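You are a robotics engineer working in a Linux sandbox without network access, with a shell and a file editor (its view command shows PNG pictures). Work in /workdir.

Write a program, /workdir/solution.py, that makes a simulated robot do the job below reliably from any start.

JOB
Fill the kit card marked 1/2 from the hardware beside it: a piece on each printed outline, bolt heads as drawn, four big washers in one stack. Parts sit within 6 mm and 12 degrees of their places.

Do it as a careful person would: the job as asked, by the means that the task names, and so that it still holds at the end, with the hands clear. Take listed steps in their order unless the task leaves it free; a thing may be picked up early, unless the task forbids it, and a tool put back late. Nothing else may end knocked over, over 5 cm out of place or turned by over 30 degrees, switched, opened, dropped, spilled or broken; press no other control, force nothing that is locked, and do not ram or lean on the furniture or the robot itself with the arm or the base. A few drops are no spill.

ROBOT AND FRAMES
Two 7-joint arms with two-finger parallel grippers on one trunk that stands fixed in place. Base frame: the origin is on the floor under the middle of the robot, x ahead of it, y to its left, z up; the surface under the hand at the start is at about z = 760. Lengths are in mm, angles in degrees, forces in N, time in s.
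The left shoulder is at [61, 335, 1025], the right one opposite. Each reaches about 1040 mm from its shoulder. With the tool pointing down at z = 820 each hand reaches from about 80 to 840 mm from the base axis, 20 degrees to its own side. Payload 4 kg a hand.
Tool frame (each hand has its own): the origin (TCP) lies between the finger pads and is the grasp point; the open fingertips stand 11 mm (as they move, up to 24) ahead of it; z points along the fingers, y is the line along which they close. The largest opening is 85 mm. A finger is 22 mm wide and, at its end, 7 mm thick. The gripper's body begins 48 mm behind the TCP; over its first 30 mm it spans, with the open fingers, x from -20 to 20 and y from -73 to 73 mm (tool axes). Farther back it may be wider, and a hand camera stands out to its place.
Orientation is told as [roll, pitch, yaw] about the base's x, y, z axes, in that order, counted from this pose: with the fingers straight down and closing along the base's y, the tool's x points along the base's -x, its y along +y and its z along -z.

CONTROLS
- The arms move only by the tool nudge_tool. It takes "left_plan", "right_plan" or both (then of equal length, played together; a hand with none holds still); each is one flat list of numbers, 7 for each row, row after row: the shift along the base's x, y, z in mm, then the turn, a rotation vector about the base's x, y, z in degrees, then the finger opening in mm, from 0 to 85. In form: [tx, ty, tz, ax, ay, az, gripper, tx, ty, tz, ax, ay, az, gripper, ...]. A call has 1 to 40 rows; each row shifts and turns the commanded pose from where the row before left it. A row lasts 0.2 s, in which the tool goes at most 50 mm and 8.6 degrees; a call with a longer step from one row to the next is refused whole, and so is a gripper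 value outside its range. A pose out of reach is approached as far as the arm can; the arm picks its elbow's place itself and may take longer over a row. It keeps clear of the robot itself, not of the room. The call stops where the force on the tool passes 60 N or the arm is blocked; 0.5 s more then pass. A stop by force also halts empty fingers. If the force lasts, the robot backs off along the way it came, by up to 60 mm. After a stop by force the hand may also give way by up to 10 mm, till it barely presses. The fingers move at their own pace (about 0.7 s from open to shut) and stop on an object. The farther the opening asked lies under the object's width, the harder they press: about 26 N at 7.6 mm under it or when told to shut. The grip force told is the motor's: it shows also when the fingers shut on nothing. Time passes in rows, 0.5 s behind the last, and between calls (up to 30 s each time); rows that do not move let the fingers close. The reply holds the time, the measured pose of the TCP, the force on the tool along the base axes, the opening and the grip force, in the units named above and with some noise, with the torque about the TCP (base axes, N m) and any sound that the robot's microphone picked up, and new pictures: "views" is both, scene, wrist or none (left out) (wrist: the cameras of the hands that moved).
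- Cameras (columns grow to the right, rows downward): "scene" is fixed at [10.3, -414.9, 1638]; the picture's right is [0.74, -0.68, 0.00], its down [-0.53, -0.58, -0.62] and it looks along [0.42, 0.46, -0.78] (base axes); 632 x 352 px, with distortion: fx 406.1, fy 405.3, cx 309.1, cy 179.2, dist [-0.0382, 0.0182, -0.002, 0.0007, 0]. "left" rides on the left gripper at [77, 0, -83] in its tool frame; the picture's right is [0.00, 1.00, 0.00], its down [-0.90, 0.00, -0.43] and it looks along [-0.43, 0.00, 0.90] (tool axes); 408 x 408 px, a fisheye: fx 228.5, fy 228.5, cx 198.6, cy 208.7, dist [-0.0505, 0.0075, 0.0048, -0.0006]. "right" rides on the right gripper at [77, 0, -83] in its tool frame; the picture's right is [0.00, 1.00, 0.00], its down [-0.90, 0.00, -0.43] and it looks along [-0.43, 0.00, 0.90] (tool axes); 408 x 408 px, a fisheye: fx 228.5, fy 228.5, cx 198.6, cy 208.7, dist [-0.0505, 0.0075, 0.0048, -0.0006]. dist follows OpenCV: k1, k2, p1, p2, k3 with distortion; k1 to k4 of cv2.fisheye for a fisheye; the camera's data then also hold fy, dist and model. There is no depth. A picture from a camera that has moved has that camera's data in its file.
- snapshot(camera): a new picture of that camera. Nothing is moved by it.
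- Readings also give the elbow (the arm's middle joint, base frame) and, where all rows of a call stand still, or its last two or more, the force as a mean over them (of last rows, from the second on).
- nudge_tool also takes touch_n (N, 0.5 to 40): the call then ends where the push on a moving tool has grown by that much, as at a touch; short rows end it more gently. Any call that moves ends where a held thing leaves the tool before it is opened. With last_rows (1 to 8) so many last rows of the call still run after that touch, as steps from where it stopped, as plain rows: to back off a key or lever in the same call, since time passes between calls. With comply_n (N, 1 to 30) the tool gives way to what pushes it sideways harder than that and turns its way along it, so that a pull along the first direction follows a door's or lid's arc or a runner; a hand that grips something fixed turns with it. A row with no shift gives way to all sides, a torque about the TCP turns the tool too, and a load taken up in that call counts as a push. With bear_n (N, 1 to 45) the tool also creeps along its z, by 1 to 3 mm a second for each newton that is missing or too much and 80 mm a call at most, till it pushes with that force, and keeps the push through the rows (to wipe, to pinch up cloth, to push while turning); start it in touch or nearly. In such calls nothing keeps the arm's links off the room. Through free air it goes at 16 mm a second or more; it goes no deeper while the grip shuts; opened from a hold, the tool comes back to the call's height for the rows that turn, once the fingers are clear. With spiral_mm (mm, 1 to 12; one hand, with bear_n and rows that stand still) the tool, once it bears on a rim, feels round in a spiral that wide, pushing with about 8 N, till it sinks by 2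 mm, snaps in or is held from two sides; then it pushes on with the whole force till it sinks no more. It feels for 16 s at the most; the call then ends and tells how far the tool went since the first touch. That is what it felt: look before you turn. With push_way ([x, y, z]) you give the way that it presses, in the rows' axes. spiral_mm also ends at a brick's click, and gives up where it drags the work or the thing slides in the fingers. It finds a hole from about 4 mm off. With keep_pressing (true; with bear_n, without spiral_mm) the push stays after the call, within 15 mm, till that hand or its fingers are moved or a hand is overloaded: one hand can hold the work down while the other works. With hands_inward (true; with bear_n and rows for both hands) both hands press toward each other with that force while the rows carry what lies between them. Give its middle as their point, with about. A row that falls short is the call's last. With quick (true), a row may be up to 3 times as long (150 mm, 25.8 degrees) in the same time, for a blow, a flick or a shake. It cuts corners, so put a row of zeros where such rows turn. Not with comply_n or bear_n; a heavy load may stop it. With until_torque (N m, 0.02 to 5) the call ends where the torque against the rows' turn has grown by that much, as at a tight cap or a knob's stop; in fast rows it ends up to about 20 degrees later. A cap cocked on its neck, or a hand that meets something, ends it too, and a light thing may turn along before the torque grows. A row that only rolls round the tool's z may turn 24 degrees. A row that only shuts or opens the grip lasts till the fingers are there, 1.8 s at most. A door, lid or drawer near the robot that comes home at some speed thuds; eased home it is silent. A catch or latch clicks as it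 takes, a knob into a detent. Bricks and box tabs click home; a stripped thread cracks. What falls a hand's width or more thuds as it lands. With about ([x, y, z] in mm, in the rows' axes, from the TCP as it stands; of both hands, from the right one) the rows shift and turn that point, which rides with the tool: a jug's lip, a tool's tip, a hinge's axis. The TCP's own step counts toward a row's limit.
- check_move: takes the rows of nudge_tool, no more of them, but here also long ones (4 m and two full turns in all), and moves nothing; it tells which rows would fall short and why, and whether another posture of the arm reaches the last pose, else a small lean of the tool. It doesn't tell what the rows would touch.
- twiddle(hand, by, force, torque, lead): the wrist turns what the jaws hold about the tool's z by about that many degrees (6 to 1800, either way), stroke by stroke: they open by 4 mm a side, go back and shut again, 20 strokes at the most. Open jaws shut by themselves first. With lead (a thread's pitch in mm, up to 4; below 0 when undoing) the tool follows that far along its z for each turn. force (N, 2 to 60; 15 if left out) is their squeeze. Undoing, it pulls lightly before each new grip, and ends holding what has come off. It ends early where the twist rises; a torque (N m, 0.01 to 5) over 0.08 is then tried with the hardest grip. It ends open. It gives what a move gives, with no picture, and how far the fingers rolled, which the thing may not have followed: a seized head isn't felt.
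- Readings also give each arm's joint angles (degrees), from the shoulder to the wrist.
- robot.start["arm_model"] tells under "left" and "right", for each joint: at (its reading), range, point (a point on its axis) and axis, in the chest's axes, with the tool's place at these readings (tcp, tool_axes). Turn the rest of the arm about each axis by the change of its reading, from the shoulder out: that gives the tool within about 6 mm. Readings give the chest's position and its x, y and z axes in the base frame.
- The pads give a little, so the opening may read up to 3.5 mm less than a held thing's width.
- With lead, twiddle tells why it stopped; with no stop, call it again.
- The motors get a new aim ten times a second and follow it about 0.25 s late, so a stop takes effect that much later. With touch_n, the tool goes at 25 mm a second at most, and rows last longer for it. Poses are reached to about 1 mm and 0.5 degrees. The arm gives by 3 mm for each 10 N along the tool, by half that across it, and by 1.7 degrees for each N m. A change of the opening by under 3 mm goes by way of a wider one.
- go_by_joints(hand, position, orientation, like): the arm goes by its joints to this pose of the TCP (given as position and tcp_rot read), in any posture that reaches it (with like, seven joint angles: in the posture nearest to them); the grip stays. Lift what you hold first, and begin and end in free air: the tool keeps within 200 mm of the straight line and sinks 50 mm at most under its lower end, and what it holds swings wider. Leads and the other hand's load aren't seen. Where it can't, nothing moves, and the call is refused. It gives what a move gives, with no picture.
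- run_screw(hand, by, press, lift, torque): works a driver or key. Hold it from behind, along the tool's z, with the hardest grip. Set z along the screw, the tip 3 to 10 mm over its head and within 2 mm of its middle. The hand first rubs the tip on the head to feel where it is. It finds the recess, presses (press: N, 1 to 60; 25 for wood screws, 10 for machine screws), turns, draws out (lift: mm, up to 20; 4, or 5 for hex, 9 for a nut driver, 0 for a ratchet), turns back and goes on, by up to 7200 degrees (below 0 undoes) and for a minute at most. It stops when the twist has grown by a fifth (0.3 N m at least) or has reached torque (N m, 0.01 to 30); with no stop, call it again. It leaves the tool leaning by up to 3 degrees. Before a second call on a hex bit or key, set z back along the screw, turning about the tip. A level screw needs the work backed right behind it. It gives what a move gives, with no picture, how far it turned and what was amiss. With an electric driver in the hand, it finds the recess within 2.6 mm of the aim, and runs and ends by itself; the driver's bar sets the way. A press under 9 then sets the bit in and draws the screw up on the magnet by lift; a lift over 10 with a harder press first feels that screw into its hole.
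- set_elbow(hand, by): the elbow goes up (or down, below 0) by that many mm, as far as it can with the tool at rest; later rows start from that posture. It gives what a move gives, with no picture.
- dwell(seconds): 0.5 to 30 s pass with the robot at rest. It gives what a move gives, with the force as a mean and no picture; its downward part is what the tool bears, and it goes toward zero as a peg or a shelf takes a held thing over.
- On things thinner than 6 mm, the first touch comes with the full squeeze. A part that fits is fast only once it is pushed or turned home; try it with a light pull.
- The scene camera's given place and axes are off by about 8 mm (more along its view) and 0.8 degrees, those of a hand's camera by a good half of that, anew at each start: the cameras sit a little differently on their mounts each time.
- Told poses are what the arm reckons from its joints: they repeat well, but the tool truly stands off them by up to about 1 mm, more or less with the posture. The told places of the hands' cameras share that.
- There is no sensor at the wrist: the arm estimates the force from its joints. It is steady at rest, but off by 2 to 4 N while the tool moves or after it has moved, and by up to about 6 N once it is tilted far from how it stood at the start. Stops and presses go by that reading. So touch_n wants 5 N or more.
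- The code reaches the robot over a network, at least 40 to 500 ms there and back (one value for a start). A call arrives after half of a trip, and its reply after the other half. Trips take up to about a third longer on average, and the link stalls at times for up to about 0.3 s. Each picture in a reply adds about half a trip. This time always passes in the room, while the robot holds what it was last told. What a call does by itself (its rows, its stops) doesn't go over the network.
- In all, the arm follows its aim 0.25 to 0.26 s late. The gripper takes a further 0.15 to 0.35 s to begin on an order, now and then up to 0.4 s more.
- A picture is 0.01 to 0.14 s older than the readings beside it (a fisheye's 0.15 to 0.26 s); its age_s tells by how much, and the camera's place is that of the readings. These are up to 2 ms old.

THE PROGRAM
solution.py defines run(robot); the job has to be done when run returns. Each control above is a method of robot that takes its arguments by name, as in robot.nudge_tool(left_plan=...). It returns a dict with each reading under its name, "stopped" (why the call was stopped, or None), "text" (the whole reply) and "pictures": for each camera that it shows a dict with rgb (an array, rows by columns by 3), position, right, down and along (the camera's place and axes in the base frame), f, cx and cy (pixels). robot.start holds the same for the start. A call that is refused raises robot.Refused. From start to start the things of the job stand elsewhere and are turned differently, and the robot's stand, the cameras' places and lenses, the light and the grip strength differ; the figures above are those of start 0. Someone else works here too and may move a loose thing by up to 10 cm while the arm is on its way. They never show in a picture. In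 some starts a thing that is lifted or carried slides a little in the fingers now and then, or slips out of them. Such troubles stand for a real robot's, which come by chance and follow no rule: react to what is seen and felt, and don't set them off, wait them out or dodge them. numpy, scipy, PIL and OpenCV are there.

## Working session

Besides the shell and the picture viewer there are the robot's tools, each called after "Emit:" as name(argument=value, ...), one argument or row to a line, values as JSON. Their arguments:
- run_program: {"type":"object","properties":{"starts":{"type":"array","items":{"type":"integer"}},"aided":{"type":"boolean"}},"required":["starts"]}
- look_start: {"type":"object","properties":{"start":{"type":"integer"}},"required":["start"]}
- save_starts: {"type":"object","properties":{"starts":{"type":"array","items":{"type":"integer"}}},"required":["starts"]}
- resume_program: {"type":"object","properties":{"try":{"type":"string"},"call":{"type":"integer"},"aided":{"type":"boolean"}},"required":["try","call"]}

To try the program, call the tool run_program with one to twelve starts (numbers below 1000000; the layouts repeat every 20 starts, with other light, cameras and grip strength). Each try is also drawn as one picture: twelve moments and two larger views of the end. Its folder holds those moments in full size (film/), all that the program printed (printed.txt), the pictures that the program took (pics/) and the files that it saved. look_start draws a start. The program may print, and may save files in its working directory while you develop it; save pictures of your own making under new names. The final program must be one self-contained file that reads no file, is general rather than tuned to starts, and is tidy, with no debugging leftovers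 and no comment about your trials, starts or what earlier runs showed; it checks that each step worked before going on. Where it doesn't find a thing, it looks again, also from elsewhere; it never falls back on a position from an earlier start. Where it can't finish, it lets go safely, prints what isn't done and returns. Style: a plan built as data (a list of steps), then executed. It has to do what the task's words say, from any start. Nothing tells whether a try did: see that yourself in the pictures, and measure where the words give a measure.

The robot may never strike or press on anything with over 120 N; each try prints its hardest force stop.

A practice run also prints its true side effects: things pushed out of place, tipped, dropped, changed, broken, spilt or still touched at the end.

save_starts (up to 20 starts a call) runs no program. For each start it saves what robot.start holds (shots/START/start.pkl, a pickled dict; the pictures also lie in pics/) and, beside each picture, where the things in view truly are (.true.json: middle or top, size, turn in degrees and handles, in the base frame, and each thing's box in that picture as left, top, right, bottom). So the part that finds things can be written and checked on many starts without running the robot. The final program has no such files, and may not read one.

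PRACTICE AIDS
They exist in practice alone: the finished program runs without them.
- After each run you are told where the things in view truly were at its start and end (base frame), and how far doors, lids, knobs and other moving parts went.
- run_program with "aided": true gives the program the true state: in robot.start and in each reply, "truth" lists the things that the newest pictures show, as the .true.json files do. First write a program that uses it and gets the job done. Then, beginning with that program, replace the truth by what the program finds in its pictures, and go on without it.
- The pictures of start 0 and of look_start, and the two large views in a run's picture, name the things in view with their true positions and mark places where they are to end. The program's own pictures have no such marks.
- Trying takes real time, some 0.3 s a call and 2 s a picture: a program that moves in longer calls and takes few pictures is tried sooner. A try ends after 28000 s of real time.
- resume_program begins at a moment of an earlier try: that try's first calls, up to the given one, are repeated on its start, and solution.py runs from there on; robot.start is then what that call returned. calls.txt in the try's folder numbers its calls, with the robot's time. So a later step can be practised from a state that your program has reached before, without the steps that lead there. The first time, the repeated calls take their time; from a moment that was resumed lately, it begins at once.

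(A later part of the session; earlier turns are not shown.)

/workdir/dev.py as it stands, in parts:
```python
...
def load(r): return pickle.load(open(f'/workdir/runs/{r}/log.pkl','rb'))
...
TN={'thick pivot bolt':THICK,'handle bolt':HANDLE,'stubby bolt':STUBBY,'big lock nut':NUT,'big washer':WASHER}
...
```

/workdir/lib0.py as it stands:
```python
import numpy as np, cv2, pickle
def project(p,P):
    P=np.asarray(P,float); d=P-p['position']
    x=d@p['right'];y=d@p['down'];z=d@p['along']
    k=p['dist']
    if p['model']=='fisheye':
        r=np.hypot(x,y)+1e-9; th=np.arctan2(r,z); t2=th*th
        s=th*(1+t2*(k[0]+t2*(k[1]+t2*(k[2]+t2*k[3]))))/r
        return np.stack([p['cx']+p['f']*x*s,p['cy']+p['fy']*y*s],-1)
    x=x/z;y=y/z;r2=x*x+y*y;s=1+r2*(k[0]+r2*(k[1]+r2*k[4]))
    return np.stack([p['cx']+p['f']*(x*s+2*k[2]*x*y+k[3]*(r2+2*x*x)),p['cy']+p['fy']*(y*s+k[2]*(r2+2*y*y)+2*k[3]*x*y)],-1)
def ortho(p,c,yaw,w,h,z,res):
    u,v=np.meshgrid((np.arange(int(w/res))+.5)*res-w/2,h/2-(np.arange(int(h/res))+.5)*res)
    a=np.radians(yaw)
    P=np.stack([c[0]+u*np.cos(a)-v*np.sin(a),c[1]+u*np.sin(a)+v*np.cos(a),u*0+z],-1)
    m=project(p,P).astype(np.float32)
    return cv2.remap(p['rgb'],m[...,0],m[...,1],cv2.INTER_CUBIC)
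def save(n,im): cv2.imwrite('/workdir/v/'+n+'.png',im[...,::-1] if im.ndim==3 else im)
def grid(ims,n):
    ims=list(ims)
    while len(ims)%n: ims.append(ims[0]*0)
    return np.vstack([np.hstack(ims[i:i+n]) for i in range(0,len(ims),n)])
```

```bash
cd /workdir && cat src/g_job.py src/z_debug.py build.sh
```

```text
# ---------------------------------------------------------------- the job

CLOSE_ENOUGH = (3.8, 7.0)  # mm and degrees; what is seen to be farther off is set down again
PARK_X, PARK_Z = 370.0, 1030.0

# Places to look from: ahead of the card's middle, toward the arm's side, above the bench, and the yaw.
CALIBRATION_SPOTS = [(-30, 0, 150, 180), (-10, -15, 95, 260), (-40, 75, 120, 180), (-10, 15, 95, 100),
                     (-40, -75, 170, 180)]
INSPECTION_SPOTS = [(-50, 70, 125, 180), (-15, 0, 115, 180), (-50, -70, 125, 180), (-90, 0, 135, 180)]
SURVEY_SPOTS = [[(-10, 200, 170, 180), (-10, 360, 170, 180), (-115, 285, 170, 60)],
                [(10, 270, 150, 180), (10, 440, 170, 180), (-105, 440, 150, 50), (-105, 230, 150, 50)]]
SEARCH_PLACES = [(330, 0), (330, -150), (330, 200), (450, -100)]

Step = namedtuple("Step", "action side details", defaults=((),))


class Job:
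    """What is known of the bench, and the actions that the plan names."""

    def __init__(self, robot):
        self.robot = robot
        self.arms = {side: Arm(robot, side) for side in ("left", "right")}
        self.card = None
        self.bins = np.empty((0, 3))
        self.ridge_yaw = 90.0
        self.loose = []
        self.placed = {}  # slot -> the part last seen or felt there
        self.squared = False
        self.surveys = {side: itertools.cycle(SURVEY_SPOTS) for side in self.arms}

    def execute(self, plan):
        """Carry out the steps in order. Where one fails for good, its hand lets go and clears off."""
        for action, side, details in plan:
            try:
                action(self, self.arms[side], *details)
            except Mishap as mishap:
                print(f"{action.__name__}: {mishap}")
                self.withdraw(self.arms[side])
                self.park(self.arms[side])
                return

    # ---- what is known

    def target(self, slot, layer=0):
        place = to_base(self.card, np.array([[slot.u, slot.v, 0.0]]))[0]
        return resting_pose(slot.kind, place, self.card[5] + slot.turn, CARD_Z + 3 * layer)

    def pieces(self, slot):
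        if slot not in self.placed:
            return 0
        return round((self.placed[slot].kind.rest + 1.5) / 3) if slot is STACK else 1

    def sits_right(self, slot):
        pose, target = self.placed[slot].pose, self.target(slot)
        turn = abs(wrap(pose[5] - target[5], slot.kind.period))
        return distance(pose, target) < CLOSE_ENOUGH[0] and (self.squared if slot is STACK else turn < CLOSE_ENOUGH[1])

    def is_done(self, slot):
        return self.pieces(slot) == slot.pieces and self.sits_right(slot)

    def unfinished(self):
        return [slot for slot in SLOTS if not self.is_done(slot)]

    def obstacles(self, but=None):
        return Obstacles([part for part in self.loose + list(self.placed.values()) if part is not but], self.bins)

    def forget(self, part):
        self.loose = [other for other in self.loose if other is not part]
        self.placed = {slot: other for slot, other in self.placed.items() if other is not part}

    def set_card(self, card):
        for part in self.placed.values():
            part.pose = follow(part.pose, self.card, card)
        self.card = card

    def supply(self, arm, slot):
        """The loose part of the slot's kind that is nearest to it, on the card or on the arm's side."""
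        parts = [part for part in self.loose
                 if part.kind.name == slot.kind.name and arm.sign * (part.pose[1] - self.card[1]) > -160]
        return min(parts, key=lambda part: distance(part.pose, self.card), default=None)

    # ---- looking

    def look_from(self, arm, spot, centre=None):
        ahead, aside, height, yaw = spot
        x, y = (self.card if centre is None else centre)[:2]
        pose = np.array([x + ahead, y + arm.sign * aside, BENCH_Z + height, 0, 0, 180 + arm.sign * (yaw - 180)])
        return arm.look(*plan_route(arm, arm.within_reach(pose), self.obstacles()), opening=85, exact=False)

    def look_down_on(self, arm, place, hand):
        """A close picture from right above the place, with the hand turned as given."""
        pose = at_height(hand, BENCH_Z + 100)
        pose[:2] += place[:2] - to_base(pose, np.array([[-55.0, 0, 0]]))[0, :2]
        return arm.look(*plan_route(arm, arm.within_reach(pose), self.obstacles()), opening=85, exact=False)

    def track_card(self, arm, view):
        """Bring the card's pose up to date, from a second picture where this one shows too little."""
        card = find_card(view, self.card, needed=0.35)
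        if card is None:
            over = np.r_[self.card[:2] + 30 * heading(arm.aim[5]), BENCH_Z + 130, 0, 0, arm.aim[5]]
            card = find_card(arm.look(arm.within_reach(over), stride=30), self.card, needed=0.35)
        if card is None:
            raise Mishap("the card is not in sight")
        self.set_card(card)

    def locate_card(self, arm):
        views = [View(self.robot.start, side, np.zeros(6)) for side in self.arms]
        patches = [next(white_rectangles(view)) for view in views]
        places = [patch for patch in patches if abs(patch[1]) < 250 and 250 < patch[0] < 650]
        for place in places + SEARCH_PLACES:
            view = self.look_from(arm, CALIBRATION_SPOTS[0], place)
            self.card = find_card(view, calibrated=False)
            if self.card is not None:
                self.bins = bin_points(view, self.card)
                return
        raise Mishap("card 1/2 is not to be seen")

    def calibrate(self, arm):
        """Find how the camera truly sits, from pictures of the card taken while it lay still."""
        sightings = deque(maxlen=len(CALIBRATION_SPOTS))
        for spot in CALIBRATION_SPOTS * 3:
            view = self.look_from(arm, spot)
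            card = find_card(view, self.card, calibrated=False)
            if card is None:
                continue
            self.set_card(at_height(card, CARD_Z))
            sightings.append((view, card))
            if len(sightings) < sightings.maxlen:
                continue
            mount, card, worst = calibrate_mount(sightings)
            if worst < 0.8:
                arm.mount, arm.calibrated = mount, True
                self.set_card(card)
                self.bins = np.vstack([bin_points(view.remounted(mount), card) for view, _ in sightings])
                return
        raise Mishap("the pictures of the card do not agree")

    def note_loose(self, views):
        """Replace the loose parts within sight by those that the views show."""
        found = [(part, view) for view in views for part in detect_parts(view, self.card, self.placed.values())]
        fits = [confirm_part(best_views(views, part) or [view], part, 3) for part, view in found]
        self.loose = [part for part in self.loose if not best_views(views, part)]
        fresh = []
        for part in sorted(filter(None, fits), key=merit, reverse=True) + self.loose:
            if not any(overlap(part, other) for other in fresh):
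                fresh.append(part)
        self.loose = fresh
        on_ridge = [part for part in self.loose if part.pose[2] > RIDGE_Z]
        if len(on_ridge) > 1:
            first, last = max(itertools.combinations(on_ridge, 2), key=lambda two: distance(two[0].pose, two[1].pose))
            self.ridge_yaw = bearing(last.pose - first.pose)
        for part in on_ridge:
            part.pose[5] = self.ridge_yaw

    def survey(self, arm):
        """Look over the bench on the arm's side, each time from other places."""
        self.note_loose([self.look_from(arm, spot) for spot in next(self.surveys[arm.side])])

    def inspect(self, arm):
        """See from several sides what lies on each outline, and what lies astray on the card."""
        views = []
        for spot in INSPECTION_SPOTS:
            view, before = self.look_from(arm, spot), self.card
            self.track_card(arm, view)
            views = (views if distance(before, self.card) < 4 else []) + [view]
        self.check_slots(views, SLOTS)
        self.note_loose(views)
        if self.pieces(STACK) < STACK.pieces:
            self.loose += filter(None, [stray_washer(views, self.card, self.loose + list(self.placed.values()))])

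    def check_slots(self, views, slots):
        for slot in slots:
            if slot is STACK:
                if slot in self.placed:
                    fit = fit_part(views, self.placed[slot], 6)
                    self.squared &= fit.score > FAINT and distance(fit.pose, self.target(slot)) < CLOSE_ENOUGH[0]
                continue
            guess = Part(slot.kind, self.target(slot))
            showing = best_views(views, guess)
            if showing:
                self.placed[slot] = confirm_part(showing, guess, 8)
        self.forget(None)

    # ---- handling

    def park(self, arm):
        """Draw the hand back and up, then aside, out of the other's way."""
        aside = arm.sign * 400 if self.card is None else self.card[1] + arm.sign * 300
        back = np.array([min(arm.aim[0], PARK_X), arm.aim[1], PARK_Z, 0, 0, arm.aim[5]])
        arm.move(arm.within_reach(back), opening=85, exact=False)
        arm.untwist(np.array([PARK_X, aside, PARK_Z, 0, 0, 180]))

    def withdraw(self, arm):
        """Set down whatever is held, and lift the hand clear."""
        if arm.is_holding():
            arm.lower(at_height(arm.aim, BENCH_Z + fingertip(0) + 1))
            arm.let_go()
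        arm.rise()

    def transfer(self, arm, part, slot):
        """Take a part to its outline, looking at each just before the hand goes down."""
        layer = self.pieces(slot) if slot is STACK else 0
        grasp = plan_grasp(arm, part, self.target(slot, layer), self.obstacles(but=part))
        seen = confirm_part([self.look_down_on(arm, part.pose, grasp.pick)], part, 7)
        self.forget(part)
        if seen is None:
            raise Mishap(f"the {part.kind.name} is no longer where it was seen")
        card, obstacles = self.card, self.obstacles()
        pick, place, opening = plan_grasp(arm, seen, self.target(slot, layer), obstacles)
        load = to_local(pick, axis_points(seen))
        arm.move(*plan_route(arm, at_height(pick, TRAVEL_Z), obstacles), opening=opening)
        if arm.lower(pick, stride=5) > 2.5:
            raise Mishap(f"the fingers met something above the {part.kind.name}")
        arm.set_fingers(0)
        arm.check_hold(part.kind)
        try:
            arm.rise()
            arm.check_hold(part.kind)
            self.track_card(arm, arm.look(*plan_route(arm, at_height(place, TRAVEL_Z), obstacles, load), stride=30))
            place = follow(place, card, self.card)
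            if distance(place, arm.aim) > 2:
                arm.move(*plan_route(arm, at_height(place, TRAVEL_Z), self.obstacles(), load), stride=30)
            blocked = arm.lower(place) > 7
            arm.check_hold(part.kind)
            if blocked:
                raise Mishap("something lies on the outline")
        except Mishap:
            if arm.is_holding():
                arm.rise()
                arm.move(*plan_route(arm, at_height(pick, TRAVEL_Z), obstacles, load), stride=30)
            raise
        arm.let_go()
        arm.rise()

    def count_stack(self, arm):
        """Feel with the shut fingers how many washers lie on their outline."""
        target = self.target(STACK)
        probe = plan_grasp(arm, Part(WASHER, target), target, self.obstacles(but=self.placed.get(STACK))).pick
        arm.move(*plan_route(arm, at_height(probe, TRAVEL_Z - 10), self.obstacles()), opening=0, rest=1)
        count = round(arm.lower(at_height(probe, probe[2] - 2), stride=2.5) / 3 - 2 / 3)
        arm.rise()
        self.squared = False
        self.placed[STACK] = Part(stack(count), self.target(STACK, count - 1)) if count > 0 else None
        self.forget(None)

    def square_stack(self, arm):
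        """Pinch the stack from two sides, which centres every washer on the outline."""
        self.track_card(arm, self.look_down_on(arm, self.target(STACK), arm.aim))
        for yaw in (180, 180 + arm.sign * -90):
            hand = holding_pose(WASHER, self.target(STACK), 0, 0.8, (0, 0), yaw + wrap(self.card[5] - yaw, 90))
            arm.move(at_height(hand, TRAVEL_Z), opening=WASHER.width + RELEASE_SWING)
            if arm.lower(hand) > 2:
                raise Mishap("the fingers met something beside the stack")
            arm.set_fingers(WASHER.width - 4)
            arm.check_hold(WASHER)
            arm.let_go()
            arm.rise()
        self.count_stack(arm)
        self.squared = True

    def improve(self, arm, slot):
        """Bring one part to the slot or set right what lies there; False where there is no part for it."""
        full = self.pieces(slot) >= slot.pieces
        part = self.placed[slot] if full else self.supply(arm, slot)
        if part is None:
            return False
        if arm.is_twisted():
            self.park(arm)
        if slot is STACK and full:
            self.square_stack(arm)
            return True
        self.transfer(arm, part, slot)
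        if slot is STACK:
            expected = self.pieces(slot) + 1
            self.count_stack(arm)
        else:
            expected = 1
            view = self.look_down_on(arm, self.target(slot), arm.aim)
            self.track_card(arm, view)
            self.check_slots([view], [other for other in SLOTS if other.kind is slot.kind])
        if self.pieces(slot) < expected:
            raise Mishap("the part is not on its outline")
        return True

    def fill(self, arm, slot):
        for _ in range(slot.pieces + 4):
            try:
                if self.is_done(slot) or not self.improve(arm, slot):
                    return
            except Mishap as mishap:
                print(f"{slot.name}: {mishap}; looking again")
                self.withdraw(arm)
                if slot is STACK:
                    self.count_stack(arm)
                self.survey(arm)
                self.inspect(arm)


OPENING = [Step(Job.park, "right"), Step(Job.park, "left"), Step(Job.locate_card, "left")]


def make_plan(job, side):
    """A hand's turn: it brings what lies on its side, to the farthest outlines first."""
    arm = job.arms[side]
    slots = sorted(SLOTS, key=lambda slot: -distance(job.target(slot), arm.shoulder))
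    fills = [Step(Job.fill, side, (slot,)) for slot in slots]
    return [Step(Job.inspect if arm.calibrated else Job.calibrate, side),
            Step(Job.survey, side),
            *fills,
            Step(Job.inspect, side),
            *fills,
            Step(Job.park, side)]


def run(robot):
    job = Job(robot)
    job.execute(OPENING)
    for side in ("left", "right") * 3:
        if job.card is not None and job.unfinished():
            job.execute(make_plan(job, side))
    left = [slot.name for slot in job.unfinished()]
    print("Not done: " + ", ".join(left) if left else "The card is filled.")


# ======== development hook
import pickle as _pk, time as _time, sys as _sys, traceback as _tb
_run = run
_LOG = []
_OUT = []
def _say(*a):
    _OUT.append(' '.join(str(x) for x in a))
class _Spy:
    def __init__(s, robot):
        s.robot = robot; s.start = robot.start; _LOG.append(('start', robot.start, None)); s.truth = []
    def __getattr__(s, name):
        def call(**k):
            f = _sys._getframe(1); names = []
            while f is not None:
                n = f.f_code.co_name
                if n in ('execute', 'run'): break
                if n not in ('move', '<listcomp>', 'w'): names.append(n)
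                f = f.f_back
            tag = '/'.join(names[::-1][-3:])
            k = _sabotage(s, tag, k)
            r = getattr(s.robot, name)(**k)
            h = 'left' if 'left_plan' in k or k.get('camera', k.get('hand')) == 'left' else 'right'
            j = _JOB[0]
            _LOG.append((tag, r, dict(mount=j.arms[h].mount, card=j.card)))
            if name != 'snapshot':
                _say(len(_LOG) - 1, tag, h[0], r['time_s'], r[h + '_position'], r[h + '_tcp_rot'], 'J', np.round(r[h + '_joint angles']).astype(int).tolist(), 'F', r[h + '_contact_force'], 'w', r[h + '_gripper_width'], r['stopped'] or '', 'PIC' if r['pictures'] else '')
            return r
        return call
def _sabotage(s, tag, k):
    return k
_JOB = []
_init = Job.__init__
def _i(self, robot):
    _JOB.append(self); _init(self, robot)
Job.__init__ = _i
def _fmt(x):
    if isinstance(x, Part): return f'{x.kind.name}{np.round(x.pose[[0,1,2,5]],1).tolist()}:{x.score:.2f}'
    if isinstance(x, np.ndarray): return str(np.round(x, 1).tolist())
    if isinstance(x, (list, tuple)): return '(' + ', '.join(map(_fmt, x)) + ')'
    if isinstance(x, float): return f'{x:.2f}'
    return str(x)
def _trace(name):
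    f = globals()[name]
    def w(*a, **k):
        t = _time.process_time(); r = f(*a, **k); _say('    ', name, _fmt(r), f'{_time.process_time()-t:.1f}s'); return r
    globals()[name] = w
for _n in ('fit_card', 'calibrate_mount', 'confirm_part', 'detect_parts', 'plan_grasp', 'stray_washer'): _trace(_n)
def run(robot):
    del _LOG[:], _OUT[:], _JOB[:]
    try:
        _run(_Spy(robot))
    except Exception:
        _tb.print_exc(file=_sys.stdout)
    finally:
        j = _JOB[0]
        for s, p in j.placed.items():
            t = j.target(s); _say('BELIEF', s.name, _fmt(to_local(j.card, p.pose[:3])[:2] - [s.u, s.v]), _fmt(float(wrap(p.pose[5] - t[5], s.kind.period))))
        print('calls', len(_LOG), 'pics', sum(bool(r['pictures']) for _, r, _ in _LOG))
        _pk.dump(_LOG, open('log.pkl', 'wb')); open('out.txt', 'w').write('\n'.join(_OUT) + '\n')
#!/bin/bash
cd /workdir
if [ "$1" = final ]; then cat src/[a-y]_*.py > solution.py; else cat src/[a-y]_*.py src/z_debug.py $2 > solution.py; fi
python -c "import solution" && wc -l solution.py
```

```bash
cd /workdir && cat ev.py; ls runs | tail -20; cat runs/012_start15/printed.txt; cat runs/012_start18/printed.txt; cat runs/012_start16/printed.txt
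```

```text
import sys,glob
from dev import *
def judge(T):
    c=tcard(T); out=[]; ok=True
    if c is None: return False,'no card'
    P=[(TN[t['name']],to_local(c,np.array(t['centre'],float)),wrap(t['yaw']-c[5]),t.get('tilt',0)) for t in T if t['name'] in TN]
    for s in SLOTS:
        Q=sorted([p for p in P if p[0] is s.kind],key=lambda p:distance(p[1],(s.u,s.v)))[:s.pieces]
        if len(Q)<s.pieces: ok=False; out.append(s.name+' UNSEEN')
        for n,(k,p,y,tilt) in enumerate(sorted(Q,key=lambda q:q[1][2])):
            d=distance(p,(s.u,s.v)); a=0 if k is WASHER else wrap(y-s.turn,k.period); dz=p[2]-k.rest-3*n
            bad=d>6 or abs(a)>12 or abs(dz)>1.6 or tilt>12; ok&=not bad
            out.append(f"{s.name[:2]} {d:.1f}"+(f"/{a:.0f}" if k is not WASHER else '')+(f' BAD(z{dz:.0f},t{tilt})' if bad else ''))
    return ok,' '.join(out)
def events(L):
    last={}; ev=[]
    for i,(tag,r,_) in enumerate(L):
        for t in r.get('truth',[]):
            if t['name'] in('pivot hardware card','washer strip','reject bin','small washer bin'):
                p=np.r_[t['centre'][:2],t['yaw']]
                if t['name'] in last and np.abs(last[t['name']]-p).max()>1.5: ev.append((i,t['name'],(p-last[t['name']]).tolist()))
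                last[t['name']]=p
        if r.get('stopped') and 'count_stack' not in tag: ev.append((i,tag,r['stopped'][:60]))
    return ev
if __name__=='__main__':
    for d in sorted(sum([glob.glob(f'/workdir/runs/{a}*') for a in sys.argv[1:]],[])):
        L=pickle.load(open(d+'/log.pkl','rb'))
        full=[r['truth'] for _,r,_ in L if sum(t['name'] in TN for t in r.get('truth',[]))==13]
        print(d.split('/')[-1],*(judge(full[-1]) if full else ''),events(L))
        print('    probes',[r['right_position'][2] for t,r,_ in L if t.endswith('count_stack/lower')])
        for h in('left','right'):
            J=np.array([r[h+'_joint angles'] for _,r,_ in L[5:]]); print('   ',h[0],J.min(0).round().astype(int),J.max(0).round().astype(int),end='')
        print('  untwists',sum('untwist' in t for t,_,_ in L))
010_start2
010_start3
010_start4
010_start5
010_start6
011_start1
011_start10
011_start6
011_start7
011_start8
011_start9
012_start11
012_start12
012_start13
012_start14
012_start15
012_start16
012_start17
012_start18
012_start19
The card is filled.
calls 186 pics 62
The card is filled.
calls 230 pics 83
The card is filled.
calls 196 pics 65
```

```bash
cd /workdir && cat show.py hist.py ed.py; grep -n "BELIEF" runs/012_start1[568]/out.txt
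```

```text
import sys
from dev import *
def view(L,i):
    tag,r,x=L[i]; h=list(r['pictures'])[0]; return View(r,h,x['mount']),x['card']
if __name__=='__main__':
    L=load(sys.argv[1]); mode=sys.argv[2]; ims=[]
    for i in map(int,sys.argv[3:]):
        v,c=view(L,i)
        if mode=='d':
            D=detect_parts(v,c); print(i,[(d.kind.name,d.pose[[0,1,2,5]].round().tolist(),round(d.score,1)) for d in D])
            ims+=[draw(v,D,f=2),cv2.resize(np.dstack([(np.clip(greyness(v,c),0,1)**2*255).astype(np.uint8)]*3),None,fx=2,fy=2)]
        else: ims.append(cv2.resize(np.ascontiguousarray(v.picture['rgb']),None,fx=float(mode),fy=float(mode),interpolation=cv2.INTER_CUBIC))
    save('a',mosaic(ims,min(len(ims),2 if mode=='d' else 3)))
import sys
from dev import *
for d in sorted(sum([glob.glob(f'/workdir/runs/{a}*') for a in sys.argv[2:]],[])):
    L=pickle.load(open(d+'/log.pkl','rb'))
    for s in SLOTS:
        if not s.name.startswith(sys.argv[1]): continue
        H=[];c=None
        for i,(tag,r,_) in enumerate(L):
            T=r.get('truth',[]); c=tcard(T) if tcard(T) is not None else c
            for t in T:
                if TN.get(t['name']) is s.kind and c is not None:
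                    p=to_local(c,np.array(t['centre'],float)); e=(p[:2]-[s.u,s.v]).round(1).tolist()+[round(wrap(t['yaw']-c[5]-s.turn,s.kind.period))]
                    if np.hypot(*e[:2])<12 and (not H or H[-1][2]!=e or (H[-1][1]=='air')!=(p[2]>25)): H.append((i,'air' if p[2]>25 else '',e))
        print(d.split('_')[-1],s.name,' '.join(f'{i}{a}:{e}' for i,a,e in H))
def sub(p,*pairs):
    p='/workdir/src/'+p+'.py'
    s=open(p).read()
    for a,b in zip(pairs[::2],pairs[1::2]):
        assert a in s,(p,a)
        s=s.replace(a,b)
    open(p,'w').write(s)
def between(p,a,b,new):
    p='/workdir/src/'+p+'.py'
    s=open(p).read(); i=s.index(a); j=s.index(b,i+1) if b else len(s)
    open(p,'w').write(s[:i]+new+s[j:])
runs/012_start15/out.txt:383:BELIEF thick bolt 1 [-1.0, 0.5] -0.51
runs/012_start15/out.txt:384:BELIEF thick bolt 2 [-1.5, -1.0] -0.13
runs/012_start15/out.txt:385:BELIEF handle bolt [-0.9, 1.3] -0.39
runs/012_start15/out.txt:386:BELIEF stubby bolt 1 [0.1, 1.3] -0.93
runs/012_start15/out.txt:387:BELIEF stubby bolt 2 [0.9, 1.8] -0.93
runs/012_start15/out.txt:388:BELIEF stubby bolt 3 [0.9, 1.9] 0.00
runs/012_start15/out.txt:389:BELIEF washer stack [0.0, -0.0] 0.00
runs/012_start15/out.txt:390:BELIEF stubby bolt 4 [0.7, 0.5] 0.00
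runs/012_start15/out.txt:391:BELIEF lock nut 1 [-1.4, 0.5] 2.00
runs/012_start15/out.txt:392:BELIEF lock nut 2 [-0.9, 0.9] 2.00
runs/012_start16/out.txt:397:BELIEF thick bolt 1 [-0.4, 2.6] -0.64
runs/012_start16/out.txt:398:BELIEF thick bolt 2 [-0.6, -0.7] -0.13
runs/012_start16/out.txt:399:BELIEF handle bolt [0.2, -0.2] 0.00
runs/012_start16/out.txt:400:BELIEF stubby bolt 1 [1.2, -0.5] -0.93
runs/012_start16/out.txt:401:BELIEF stubby bolt 2 [-0.7, 0.9] -3.25
runs/012_start16/out.txt:402:BELIEF stubby bolt 3 [1.2, 0.9] 0.46
runs/012_start16/out.txt:403:BELIEF stubby bolt 4 [1.1, 1.4] 0.00
runs/012_start16/out.txt:404:BELIEF washer stack [-0.0, 0.0] 0.00
runs/012_start16/out.txt:405:BELIEF lock nut 1 [-0.0, 0.2] 0.00
runs/012_start16/out.txt:406:BELIEF lock nut 2 [-0.9, 0.5] 0.00
runs/012_start18/out.txt:492:BELIEF thick bolt 1 [-1.5, 0.7] -0.38
runs/012_start18/out.txt:493:BELIEF thick bolt 2 [-0.9, -0.9] 0.38
runs/012_start18/out.txt:494:BELIEF handle bolt [0.4, 0.8] 0.00
runs/012_start18/out.txt:495:BELIEF washer stack [0.0, -0.0] 0.00
runs/012_start18/out.txt:496:BELIEF stubby bolt 4 [0.8, 1.4] 0.00
runs/012_start18/out.txt:497:BELIEF lock nut 1 [-0.4, 1.0] -2.00
runs/012_start18/out.txt:498:BELIEF lock nut 2 [0.2, 0.7] -2.00
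runs/012_start18/out.txt:499:BELIEF stubby bolt 3 [1.1, -0.5] -0.46
runs/012_start18/out.txt:500:BELIEF stubby bolt 2 [0.2, 1.1] -1.39
runs/012_start18/out.txt:501:BELIEF stubby bolt 1 [-1.3, 1.4] -1.39
```

```bash
cd /workdir && cat dev.py; python - <<'E'
from dev import *
for run in ('012_start15','012_start18'):
    L=load(run)
    seen=False
    for i,(tag,r,_) in enumerate(L):
        for t in r.get('truth',[]):
            if t['name'] in TN and t.get('tilt',0)>12: print(run,i,tag,t['name'],t['centre'],t['yaw'],t.get('tilt'))
E
```

```text
import glob,pickle,time,os
for f in sorted(glob.glob('/workdir/src/[a-y]_*.py')): exec(compile(open(f).read(),f,'exec'))
from lib0 import save,grid as mosaic
np.set_printoptions(suppress=True,precision=1,linewidth=200)
def load(r): return pickle.load(open(f'/workdir/runs/{r}/log.pkl','rb'))
def tcard(T):
    t=[t for t in T if 'pivot hardware card' in t['name']]
    return np.array([*t[0]['centre'][:2],763,0,0,t[0]['yaw']]) if t else None
def cerr(c,t): return None if c is None or t is None else np.array([c[0]-t[0],c[1]-t[1],wrap(c[5]-t[5])])
TN={'thick pivot bolt':THICK,'handle bolt':HANDLE,'stubby bolt':STUBBY,'big lock nut':NUT,'big washer':WASHER}
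def tparts(T):
    out=[]
    for t in T:
        if t['name'] in TN:
            k=TN[t['name']]; z=t['centre'][2]
            levels=np.array([760,763,766,769,772,780] if k is WASHER else [760,763])+k.rest
            zz=levels[np.abs(levels-z).argmin()]
            if abs(zz-z)<1.3 and abs(t['tilt']-k.droop)<2: out.append(Part(k,np.array([*t['centre'][:2],zz,0,k.droop,t['yaw']])))
    return out
def draw(v,parts,c=None,half=45,f=4,cols=((255,0,0),(0,255,0))):
    im=cv2.resize(np.ascontiguousarray(v.picture['rgb']),None,fx=f,fy=f,interpolation=cv2.INTER_CUBIC)
    for i,p in enumerate(parts):
        for q in v.project(to_base(p.pose,outline(v,p.kind,p.pose)[0])): cv2.circle(im,tuple(np.round((q+.5)*f-.5).astype(int).tolist()),1,cols[i%len(cols)],-1)
    if c is None: return im
    c=v.project(c[:3]); return cv2.getRectSubPix(im,(2*half*f,2*half*f),tuple(c*f))
012_start15 0 start thick pivot bolt [444.0, 70.0, 770.0] 21.0 60
012_start15 1 park thick pivot bolt [444.0, 70.0, 770.0] 21.0 60
012_start15 2 park/untwist thick pivot bolt [444.0, 70.0, 770.0] 21.0 60
012_start15 3 park thick pivot bolt [444.0, 70.0, 770.0] 21.0 60
012_start15 4 park/untwist thick pivot bolt [444.0, 70.0, 770.0] 21.0 60
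012_start15 5 locate_card/look_from/look thick pivot bolt [444.0, 70.0, 770.0] 21.0 60
012_start15 6 calibrate/look_from/look thick pivot bolt [444.0, 70.0, 770.0] 21.0 60
012_start15 7 calibrate/look_from/look thick pivot bolt [444.0, 70.0, 770.0] 21.0 60
012_start15 8 calibrate/look_from/look thick pivot bolt [444.0, 70.0, 770.0] 21.0 60
012_start15 9 calibrate/look_from/look thick pivot bolt [444.0, 70.0, 770.0] 21.0 60
012_start15 10 calibrate/look_from/look thick pivot bolt [444.0, 70.0, 770.0] 21.0 60
012_start15 11 survey/look_from/look thick pivot bolt [444.0, 70.0, 770.0] 21.0 60
012_start15 12 survey/look_from/look thick pivot bolt [444.0, 70.0, 770.0] 21.0 60
012_start15 13 survey/look_from/look thick pivot bolt [444.0, 70.0, 770.0] 21.0 60
012_start15 14 transfer/look_down_on/look thick pivot bolt [444.0, 70.0, 770.0] 21.0 60
012_start15 15 fill/improve/transfer thick pivot bolt [444.0, 70.0, 770.0] 21.0 60
012_start15 16 improve/transfer/lower thick pivot bolt [444.0, 70.0, 770.0] 21.0 60
012_start15 17 improve/transfer/set_fingers thick pivot bolt [444.0, 71.0, 770.0] 21.0 60
012_start15 18 improve/transfer/rise thick pivot bolt [444.0, 70.0, 811.0] 21.0 60
012_start15 19 improve/transfer/look thick pivot bolt [507.0, -60.0, 811.0] -86.0 61
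012_start15 20 improve/transfer/lower thick pivot bolt [507.0, -60.0, 774.0] -86.0 61
012_start15 21 transfer/let_go/set_fingers thick pivot bolt [507.0, -60.0, 773.0] -86.0 60
012_start15 22 improve/transfer/rise thick pivot bolt [507.0, -60.0, 773.0] -86.0 60
012_start15 23 improve/look_down_on/look thick pivot bolt [507.0, -60.0, 773.0] -86.0 60
012_start15 24 transfer/look_down_on/look thick pivot bolt [507.0, -60.0, 773.0] -86.0 60
012_start15 25 fill/improve/transfer thick pivot bolt [507.0, -60.0, 773.0] -86.0 60
012_start15 26 improve/transfer/lower thick pivot bolt [507.0, -60.0, 773.0] -86.0 60
012_start15 27 improve/transfer/set_fingers thick pivot bolt [507.0, -60.0, 773.0] -86.0 60
012_start15 28 improve/transfer/rise thick pivot bolt [507.0, -60.0, 773.0] -86.0 60
012_start15 29 improve/transfer/look thick pivot bolt [507.0, -60.0, 773.0] -86.0 60
012_start15 30 improve/transfer/lower thick pivot bolt [507.0, -60.0, 773.0] -86.0 60
012_start15 31 transfer/let_go/set_fingers thick pivot bolt [507.0, -60.0, 773.0] -86.0 60
012_start15 32 improve/transfer/rise thick pivot bolt [507.0, -60.0, 773.0] -86.0 60
012_start15 33 improve/look_down_on/look thick pivot bolt [507.0, -60.0, 773.0] -86.0 60
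012_start15 34 transfer/look_down_on/look thick pivot bolt [507.0, -60.0, 773.0] -86.0 60
012_start15 35 fill/improve/transfer thick pivot bolt [507.0, -60.0, 773.0] -86.0 60
012_start15 36 improve/transfer/lower thick pivot bolt [507.0, -60.0, 773.0] -86.0 60
012_start15 37 improve/transfer/set_fingers thick pivot bolt [507.0, -60.0, 773.0] -86.0 60
012_start15 38 improve/transfer/rise thick pivot bolt [507.0, -60.0, 773.0] -86.0 60
012_start15 39 improve/transfer/look thick pivot bolt [507.0, -60.0, 773.0] -86.0 60
012_start15 40 improve/transfer/lower thick pivot bolt [507.0, -60.0, 773.0] -86.0 60
012_start15 41 transfer/let_go/set_fingers thick pivot bolt [507.0, -60.0, 773.0] -86.0 60
012_start15 42 improve/transfer/rise thick pivot bolt [507.0, -60.0, 773.0] -86.0 60
012_start15 43 improve/look_down_on/look thick pivot bolt [507.0, -60.0, 773.0] -86.0 60
012_start15 44 inspect/look_from/look thick pivot bolt [507.0, -60.0, 773.0] -86.0 60
012_start15 45 inspect/look_from/look thick pivot bolt [507.0, -60.0, 773.0] -86.0 60
012_start15 46 inspect/look_from/look thick pivot bolt [507.0, -60.0, 773.0] -86.0 60
012_start15 47 inspect/look_from/look thick pivot bolt [507.0, -60.0, 773.0] -86.0 60
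012_start15 48 park thick pivot bolt [507.0, -60.0, 773.0] -86.0 60
012_start15 49 park/untwist thick pivot bolt [507.0, -60.0, 773.0] -86.0 60
012_start15 50 calibrate/look_from/look thick pivot bolt [507.0, -60.0, 773.0] -86.0 60
012_start15 51 calibrate/look_from/look thick pivot bolt [507.0, -60.0, 773.0] -86.0 60
012_start15 52 calibrate/look_from/look thick pivot bolt [507.0, -60.0, 773.0] -86.0 60
012_start15 53 calibrate/look_from/look thick pivot bolt [507.0, -60.0, 773.0] -86.0 60
012_start15 54 calibrate/look_from/look thick pivot bolt [507.0, -60.0, 773.0] -86.0 60
012_start15 55 survey/look_from/look thick pivot bolt [507.0, -60.0, 773.0] -86.0 60
012_start15 56 survey/look_from/look thick pivot bolt [507.0, -60.0, 773.0] -86.0 60
012_start15 57 survey/look_from/look thick pivot bolt [507.0, -60.0, 773.0] -86.0 60
012_start15 58 transfer/look_down_on/look thick pivot bolt [507.0, -60.0, 773.0] -86.0 60
012_start15 59 fill/improve/transfer thick pivot bolt [507.0, -60.0, 773.0] -86.0 60
012_start15 60 improve/transfer/lower thick pivot bolt [507.0, -60.0, 773.0] -86.0 60
012_start15 61 improve/transfer/set_fingers thick pivot bolt [507.0, -60.0, 773.0] -86.0 60
012_start15 62 improve/transfer/rise thick pivot bolt [507.0, -60.0, 773.0] -86.0 60
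012_start15 63 improve/transfer/look thick pivot bolt [507.0, -60.0, 773.0] -86.0 60
012_start15 64 improve/transfer/lower thick pivot bolt [507.0, -60.0, 773.0] -86.0 60
012_start15 65 transfer/let_go/set_fingers thick pivot bolt [507.0, -60.0, 773.0] -86.0 60
012_start15 66 improve/transfer/rise thick pivot bolt [507.0, -60.0, 773.0] -86.0 60
012_start15 67 improve/look_down_on/look thick pivot bolt [507.0, -60.0, 773.0] -86.0 60
012_start15 68 transfer/look_down_on/look thick pivot bolt [507.0, -60.0, 773.0] -86.0 60
012_start15 69 fill/improve/transfer thick pivot bolt [507.0, -60.0, 773.0] -86.0 60
012_start15 70 improve/transfer/lower thick pivot bolt [507.0, -60.0, 773.0] -86.0 60
012_start15 71 improve/transfer/set_fingers thick pivot bolt [507.0, -60.0, 773.0] -86.0 60
012_start15 72 improve/transfer/rise thick pivot bolt [507.0, -60.0, 773.0] -86.0 60
012_start15 73 improve/transfer/look thick pivot bolt [507.0, -60.0, 773.0] -86.0 60
012_start15 74 improve/transfer/lower thick pivot bolt [507.0, -60.0, 773.0] -86.0 60
012_start15 75 transfer/let_go/set_fingers thick pivot bolt [507.0, -60.0, 773.0] -86.0 60
012_start15 76 improve/transfer/rise thick pivot bolt [507.0, -60.0, 773.0] -86.0 60
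012_start15 77 improve/look_down_on/look thick pivot bolt [507.0, -60.0, 773.0] -86.0 60
012_start15 78 transfer/look_down_on/look thick pivot bolt [507.0, -60.0, 773.0] -86.0 60
012_start15 79 fill/improve/transfer thick pivot bolt [507.0, -60.0, 773.0] -86.0 60
012_start15 80 improve/transfer/lower thick pivot bolt [507.0, -60.0, 773.0] -86.0 60
012_start15 81 improve/transfer/set_fingers thick pivot bolt [507.0, -60.0, 773.0] -86.0 60
012_start15 82 improve/transfer/rise thick pivot bolt [507.0, -60.0, 773.0] -86.0 60
012_start15 83 improve/transfer/look thick pivot bolt [507.0, -60.0, 773.0] -86.0 60
012_start15 84 improve/transfer/lower thick pivot bolt [507.0, -60.0, 773.0] -86.0 60
012_start15 85 transfer/let_go/set_fingers thick pivot bolt [507.0, -60.0, 773.0] -86.0 60
012_start15 86 improve/transfer/rise thick pivot bolt [507.0, -60.0, 773.0] -86.0 60
012_start15 87 improve/look_down_on/look thick pivot bolt [507.0, -60.0, 773.0] -86.0 60
012_start15 88 transfer/look_down_on/look thick pivot bolt [507.0, -60.0, 773.0] -86.0 60
012_start15 89 fill/improve/transfer thick pivot bolt [507.0, -60.0, 773.0] -86.0 60
012_start15 90 improve/transfer/lower thick pivot bolt [507.0, -60.0, 773.0] -86.0 60
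012_start15 91 improve/transfer/set_fingers thick pivot bolt [507.0, -60.0, 773.0] -86.0 60
012_start15 92 improve/transfer/rise thick pivot bolt [507.0, -60.0, 773.0] -86.0 60
012_start15 93 improve/transfer/look thick pivot bolt [507.0, -60.0, 773.0] -86.0 60
012_start15 94 improve/transfer/lower thick pivot bolt [507.0, -60.0, 773.0] -86.0 60
012_start15 95 transfer/let_go/set_fingers thick pivot bolt [507.0, -60.0, 773.0] -86.0 60
012_start15 96 improve/transfer/rise thick pivot bolt [507.0, -60.0, 773.0] -86.0 60
012_start15 97 fill/improve/count_stack thick pivot bolt [507.0, -60.0, 773.0] -86.0 60
012_start15 98 improve/count_stack/lower thick pivot bolt [507.0, -60.0, 773.0] -86.0 60
012_start15 99 improve/count_stack/rise thick pivot bolt [507.0, -60.0, 773.0] -86.0 60
012_start15 100 transfer/look_down_on/look thick pivot bolt [507.0, -60.0, 773.0] -86.0 60
012_start15 101 fill/improve/transfer thick pivot bolt [507.0, -60.0, 773.0] -86.0 60
012_start15 102 improve/transfer/lower thick pivot bolt [507.0, -60.0, 773.0] -86.0 60
012_start15 103 improve/transfer/set_fingers thick pivot bolt [507.0, -60.0, 773.0] -86.0 60
012_start15 104 improve/transfer/rise thick pivot bolt [507.0, -60.0, 773.0] -86.0 60
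012_start15 105 improve/transfer/look thick pivot bolt [507.0, -60.0, 773.0] -86.0 60
012_start15 106 improve/transfer/lower thick pivot bolt [507.0, -60.0, 773.0] -86.0 60
012_start15 107 transfer/let_go/set_fingers thick pivot bolt [507.0, -60.0, 773.0] -86.0 60
012_start15 108 improve/transfer/rise thick pivot bolt [507.0, -60.0, 773.0] -86.0 60
012_start15 109 fill/improve/count_stack thick pivot bolt [507.0, -60.0, 773.0] -86.0 60
012_start15 110 improve/count_stack/lower thick pivot bolt [507.0, -60.0, 773.0] -86.0 60
012_start15 111 improve/count_stack/rise thick pivot bolt [507.0, -60.0, 773.0] -86.0 60
012_start15 112 transfer/look_down_on/look thick pivot bolt [507.0, -60.0, 773.0] -86.0 60
012_start15 113 fill/improve/transfer thick pivot bolt [507.0, -60.0, 773.0] -86.0 60
012_start15 114 improve/transfer/lower thick pivot bolt [507.0, -60.0, 773.0] -86.0 60
012_start15 115 improve/transfer/set_fingers thick pivot bolt [507.0, -60.0, 773.0] -86.0 60
012_start15 116 improve/transfer/rise thick pivot bolt [507.0, -60.0, 773.0] -86.0 60
012_start15 117 improve/transfer/look thick pivot bolt [507.0, -60.0, 773.0] -86.0 60
012_start15 118 improve/transfer/lower thick pivot bolt [507.0, -60.0, 773.0] -86.0 60
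012_start15 119 transfer/let_go/set_fingers thick pivot bolt [507.0, -60.0, 773.0] -86.0 60
012_start15 120 improve/transfer/rise thick pivot bolt [507.0, -60.0, 773.0] -86.0 60
012_start15 121 fill/improve/count_stack thick pivot bolt [507.0, -60.0, 773.0] -86.0 60
012_start15 122 improve/count_stack/lower thick pivot bolt [507.0, -60.0, 773.0] -86.0 60
012_start15 123 improve/count_stack/rise thick pivot bolt [507.0, -60.0, 773.0] -86.0 60
012_start15 124 transfer/look_down_on/look thick pivot bolt [507.0, -60.0, 773.0] -86.0 60
012_start15 125 fill/improve/transfer thick pivot bolt [507.0, -60.0, 773.0] -86.0 60
012_start15 126 improve/transfer/lower thick pivot bolt [507.0, -60.0, 773.0] -86.0 60
012_start15 127 improve/transfer/set_fingers thick pivot bolt [507.0, -60.0, 773.0] -86.0 60
012_start15 128 improve/transfer/rise thick pivot bolt [507.0, -60.0, 773.0] -86.0 60
012_start15 129 improve/transfer/look thick pivot bolt [507.0, -60.0, 773.0] -86.0 60
012_start15 130 improve/transfer/lower thick pivot bolt [507.0, -60.0, 773.0] -86.0 60
012_start15 131 transfer/let_go/set_fingers thick pivot bolt [507.0, -60.0, 773.0] -86.0 60
012_start15 132 improve/transfer/rise thick pivot bolt [507.0, -60.0, 773.0] -86.0 60
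012_start15 133 fill/improve/count_stack thick pivot bolt [507.0, -60.0, 773.0] -86.0 60
012_start15 134 improve/count_stack/lower thick pivot bolt [507.0, -60.0, 773.0] -86.0 60
012_start15 135 improve/count_stack/rise thick pivot bolt [507.0, -60.0, 773.0] -86.0 60
012_start15 136 square_stack/look_down_on/look thick pivot bolt [507.0, -60.0, 773.0] -86.0 60
012_start15 137 fill/improve/square_stack thick pivot bolt [507.0, -60.0, 773.0] -86.0 60
012_start15 138 improve/square_stack/lower thick pivot bolt [507.0, -60.0, 773.0] -86.0 60
012_start15 139 improve/square_stack/set_fingers thick pivot bolt [507.0, -60.0, 773.0] -86.0 60
012_start15 140 square_stack/let_go/set_fingers thick pivot bolt [507.0, -60.0, 773.0] -86.0 60
012_start15 141 improve/square_stack/rise thick pivot bolt [507.0, -60.0, 773.0] -86.0 60
012_start15 142 fill/improve/square_stack thick pivot bolt [507.0, -60.0, 773.0] -86.0 60
012_start15 143 improve/square_stack/lower thick pivot bolt [507.0, -60.0, 773.0] -86.0 60
012_start15 144 improve/square_stack/set_fingers thick pivot bolt [507.0, -60.0, 773.0] -86.0 60
012_start15 145 square_stack/let_go/set_fingers thick pivot bolt [507.0, -60.0, 773.0] -86.0 60
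012_start15 146 improve/square_stack/rise thick pivot bolt [507.0, -60.0, 773.0] -86.0 60
012_start15 147 improve/square_stack/count_stack thick pivot bolt [507.0, -60.0, 773.0] -86.0 60
012_start15 148 square_stack/count_stack/lower thick pivot bolt [507.0, -60.0, 773.0] -86.0 60
012_start15 149 square_stack/count_stack/rise thick pivot bolt [507.0, -60.0, 773.0] -86.0 60
012_start15 150 transfer/look_down_on/look thick pivot bolt [507.0, -60.0, 773.0] -86.0 60
012_start15 151 fill/improve/transfer thick pivot bolt [507.0, -60.0, 773.0] -86.0 60
012_start15 152 improve/transfer/lower thick pivot bolt [507.0, -60.0, 773.0] -86.0 60
012_start15 153 improve/transfer/set_fingers thick pivot bolt [507.0, -60.0, 773.0] -86.0 60
012_start15 154 improve/transfer/rise thick pivot bolt [507.0, -60.0, 773.0] -86.0 60
012_start15 155 improve/transfer/look thick pivot bolt [507.0, -60.0, 773.0] -86.0 60
012_start15 156 improve/transfer/lower thick pivot bolt [507.0, -60.0, 773.0] -86.0 60
012_start15 157 transfer/let_go/set_fingers thick pivot bolt [507.0, -60.0, 773.0] -86.0 60
012_start15 158 improve/transfer/rise thick pivot bolt [507.0, -60.0, 773.0] -86.0 60
012_start15 159 improve/look_down_on/look thick pivot bolt [507.0, -60.0, 773.0] -86.0 60
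012_start15 160 transfer/look_down_on/look thick pivot bolt [507.0, -60.0, 773.0] -86.0 60
012_start15 161 fill/improve/transfer thick pivot bolt [507.0, -60.0, 773.0] -86.0 60
012_start15 162 improve/transfer/lower thick pivot bolt [507.0, -60.0, 773.0] -86.0 60
012_start15 163 improve/transfer/set_fingers thick pivot bolt [507.0, -60.0, 773.0] -86.0 60
012_start15 164 improve/transfer/rise thick pivot bolt [507.0, -60.0, 773.0] -86.0 60
012_start15 165 improve/transfer/look thick pivot bolt [507.0, -60.0, 773.0] -86.0 60
012_start15 166 improve/transfer/lower thick pivot bolt [507.0, -60.0, 773.0] -86.0 60
012_start15 167 transfer/let_go/set_fingers thick pivot bolt [507.0, -60.0, 773.0] -86.0 60
012_start15 168 improve/transfer/rise thick pivot bolt [507.0, -60.0, 773.0] -86.0 60
012_start15 169 improve/look_down_on/look thick pivot bolt [507.0, -60.0, 773.0] -86.0 60
012_start15 170 transfer/look_down_on/look thick pivot bolt [507.0, -60.0, 773.0] -86.0 60
012_start15 171 fill/improve/transfer thick pivot bolt [507.0, -60.0, 773.0] -86.0 60
012_start15 172 improve/transfer/lower thick pivot bolt [507.0, -60.0, 773.0] -86.0 60
012_start15 173 improve/transfer/set_fingers thick pivot bolt [507.0, -60.0, 773.0] -86.0 60
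012_start15 174 improve/transfer/rise thick pivot bolt [507.0, -60.0, 773.0] -86.0 60
012_start15 175 improve/transfer/look thick pivot bolt [507.0, -60.0, 773.0] -86.0 60
012_start15 176 improve/transfer/lower thick pivot bolt [507.0, -60.0, 773.0] -86.0 60
012_start15 177 transfer/let_go/set_fingers thick pivot bolt [507.0, -60.0, 773.0] -86.0 60
012_start15 178 improve/transfer/rise thick pivot bolt [507.0, -60.0, 773.0] -86.0 60
012_start15 179 improve/look_down_on/look thick pivot bolt [507.0, -60.0, 773.0] -86.0 60
012_start15 180 inspect/look_from/look thick pivot bolt [507.0, -60.0, 773.0] -86.0 60
012_start15 181 inspect/look_from/look thick pivot bolt [507.0, -60.0, 773.0] -86.0 60
012_start15 182 inspect/look_from/look thick pivot bolt [507.0, -60.0, 773.0] -86.0 60
012_start15 183 inspect/look_from/look thick pivot bolt [507.0, -60.0, 773.0] -86.0 60
012_start15 184 park thick pivot bolt [507.0, -60.0, 773.0] -86.0 60
012_start15 185 park/untwist thick pivot bolt [507.0, -60.0, 773.0] -86.0 60
012_start18 206 improve/transfer/lower stubby bolt [331.0, 46.0, 770.0] -2.0 60
012_start18 207 improve/transfer/set_fingers stubby bolt [331.0, 46.0, 770.0] -2.0 60
012_start18 208 improve/transfer/rise stubby bolt [331.0, 46.0, 770.0] -2.0 60
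012_start18 209 improve/transfer/look stubby bolt [331.0, 46.0, 770.0] -2.0 60
012_start18 210 improve/transfer/lower stubby bolt [331.0, 46.0, 770.0] -2.0 60
012_start18 211 transfer/let_go/set_fingers stubby bolt [331.0, 46.0, 770.0] -2.0 60
012_start18 212 improve/transfer/rise stubby bolt [331.0, 46.0, 770.0] -2.0 60
012_start18 213 improve/look_down_on/look stubby bolt [331.0, 46.0, 770.0] -2.0 60
012_start18 214 transfer/look_down_on/look stubby bolt [331.0, 46.0, 770.0] -2.0 60
012_start18 215 fill/improve/transfer stubby bolt [331.0, 46.0, 770.0] -2.0 60
012_start18 216 improve/transfer/lower stubby bolt [331.0, 46.0, 770.0] -2.0 60
012_start18 217 improve/transfer/set_fingers stubby bolt [331.0, 47.0, 770.0] -2.0 60
012_start18 218 improve/transfer/rise stubby bolt [331.0, 47.0, 807.0] -2.0 60
012_start18 219 improve/transfer/look stubby bolt [332.0, 37.0, 807.0] 8.0 60
012_start18 220 improve/transfer/lower stubby bolt [332.0, 37.0, 770.0] 8.0 60
012_start18 221 transfer/let_go/set_fingers stubby bolt [333.0, 37.0, 770.0] 8.0 60
012_start18 222 improve/transfer/rise stubby bolt [333.0, 37.0, 770.0] 8.0 60
012_start18 223 improve/look_down_on/look stubby bolt [333.0, 37.0, 770.0] 8.0 60
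012_start18 224 inspect/look_from/look stubby bolt [333.0, 37.0, 770.0] 8.0 60
012_start18 225 inspect/look_from/look stubby bolt [333.0, 37.0, 770.0] 8.0 60
012_start18 226 inspect/look_from/look stubby bolt [333.0, 37.0, 770.0] 8.0 60
012_start18 227 inspect/look_from/look stubby bolt [333.0, 37.0, 770.0] 8.0 60
012_start18 228 park stubby bolt [333.0, 37.0, 770.0] 8.0 60
012_start18 229 park/untwist stubby bolt [333.0, 37.0, 770.0] 8.0 60
```

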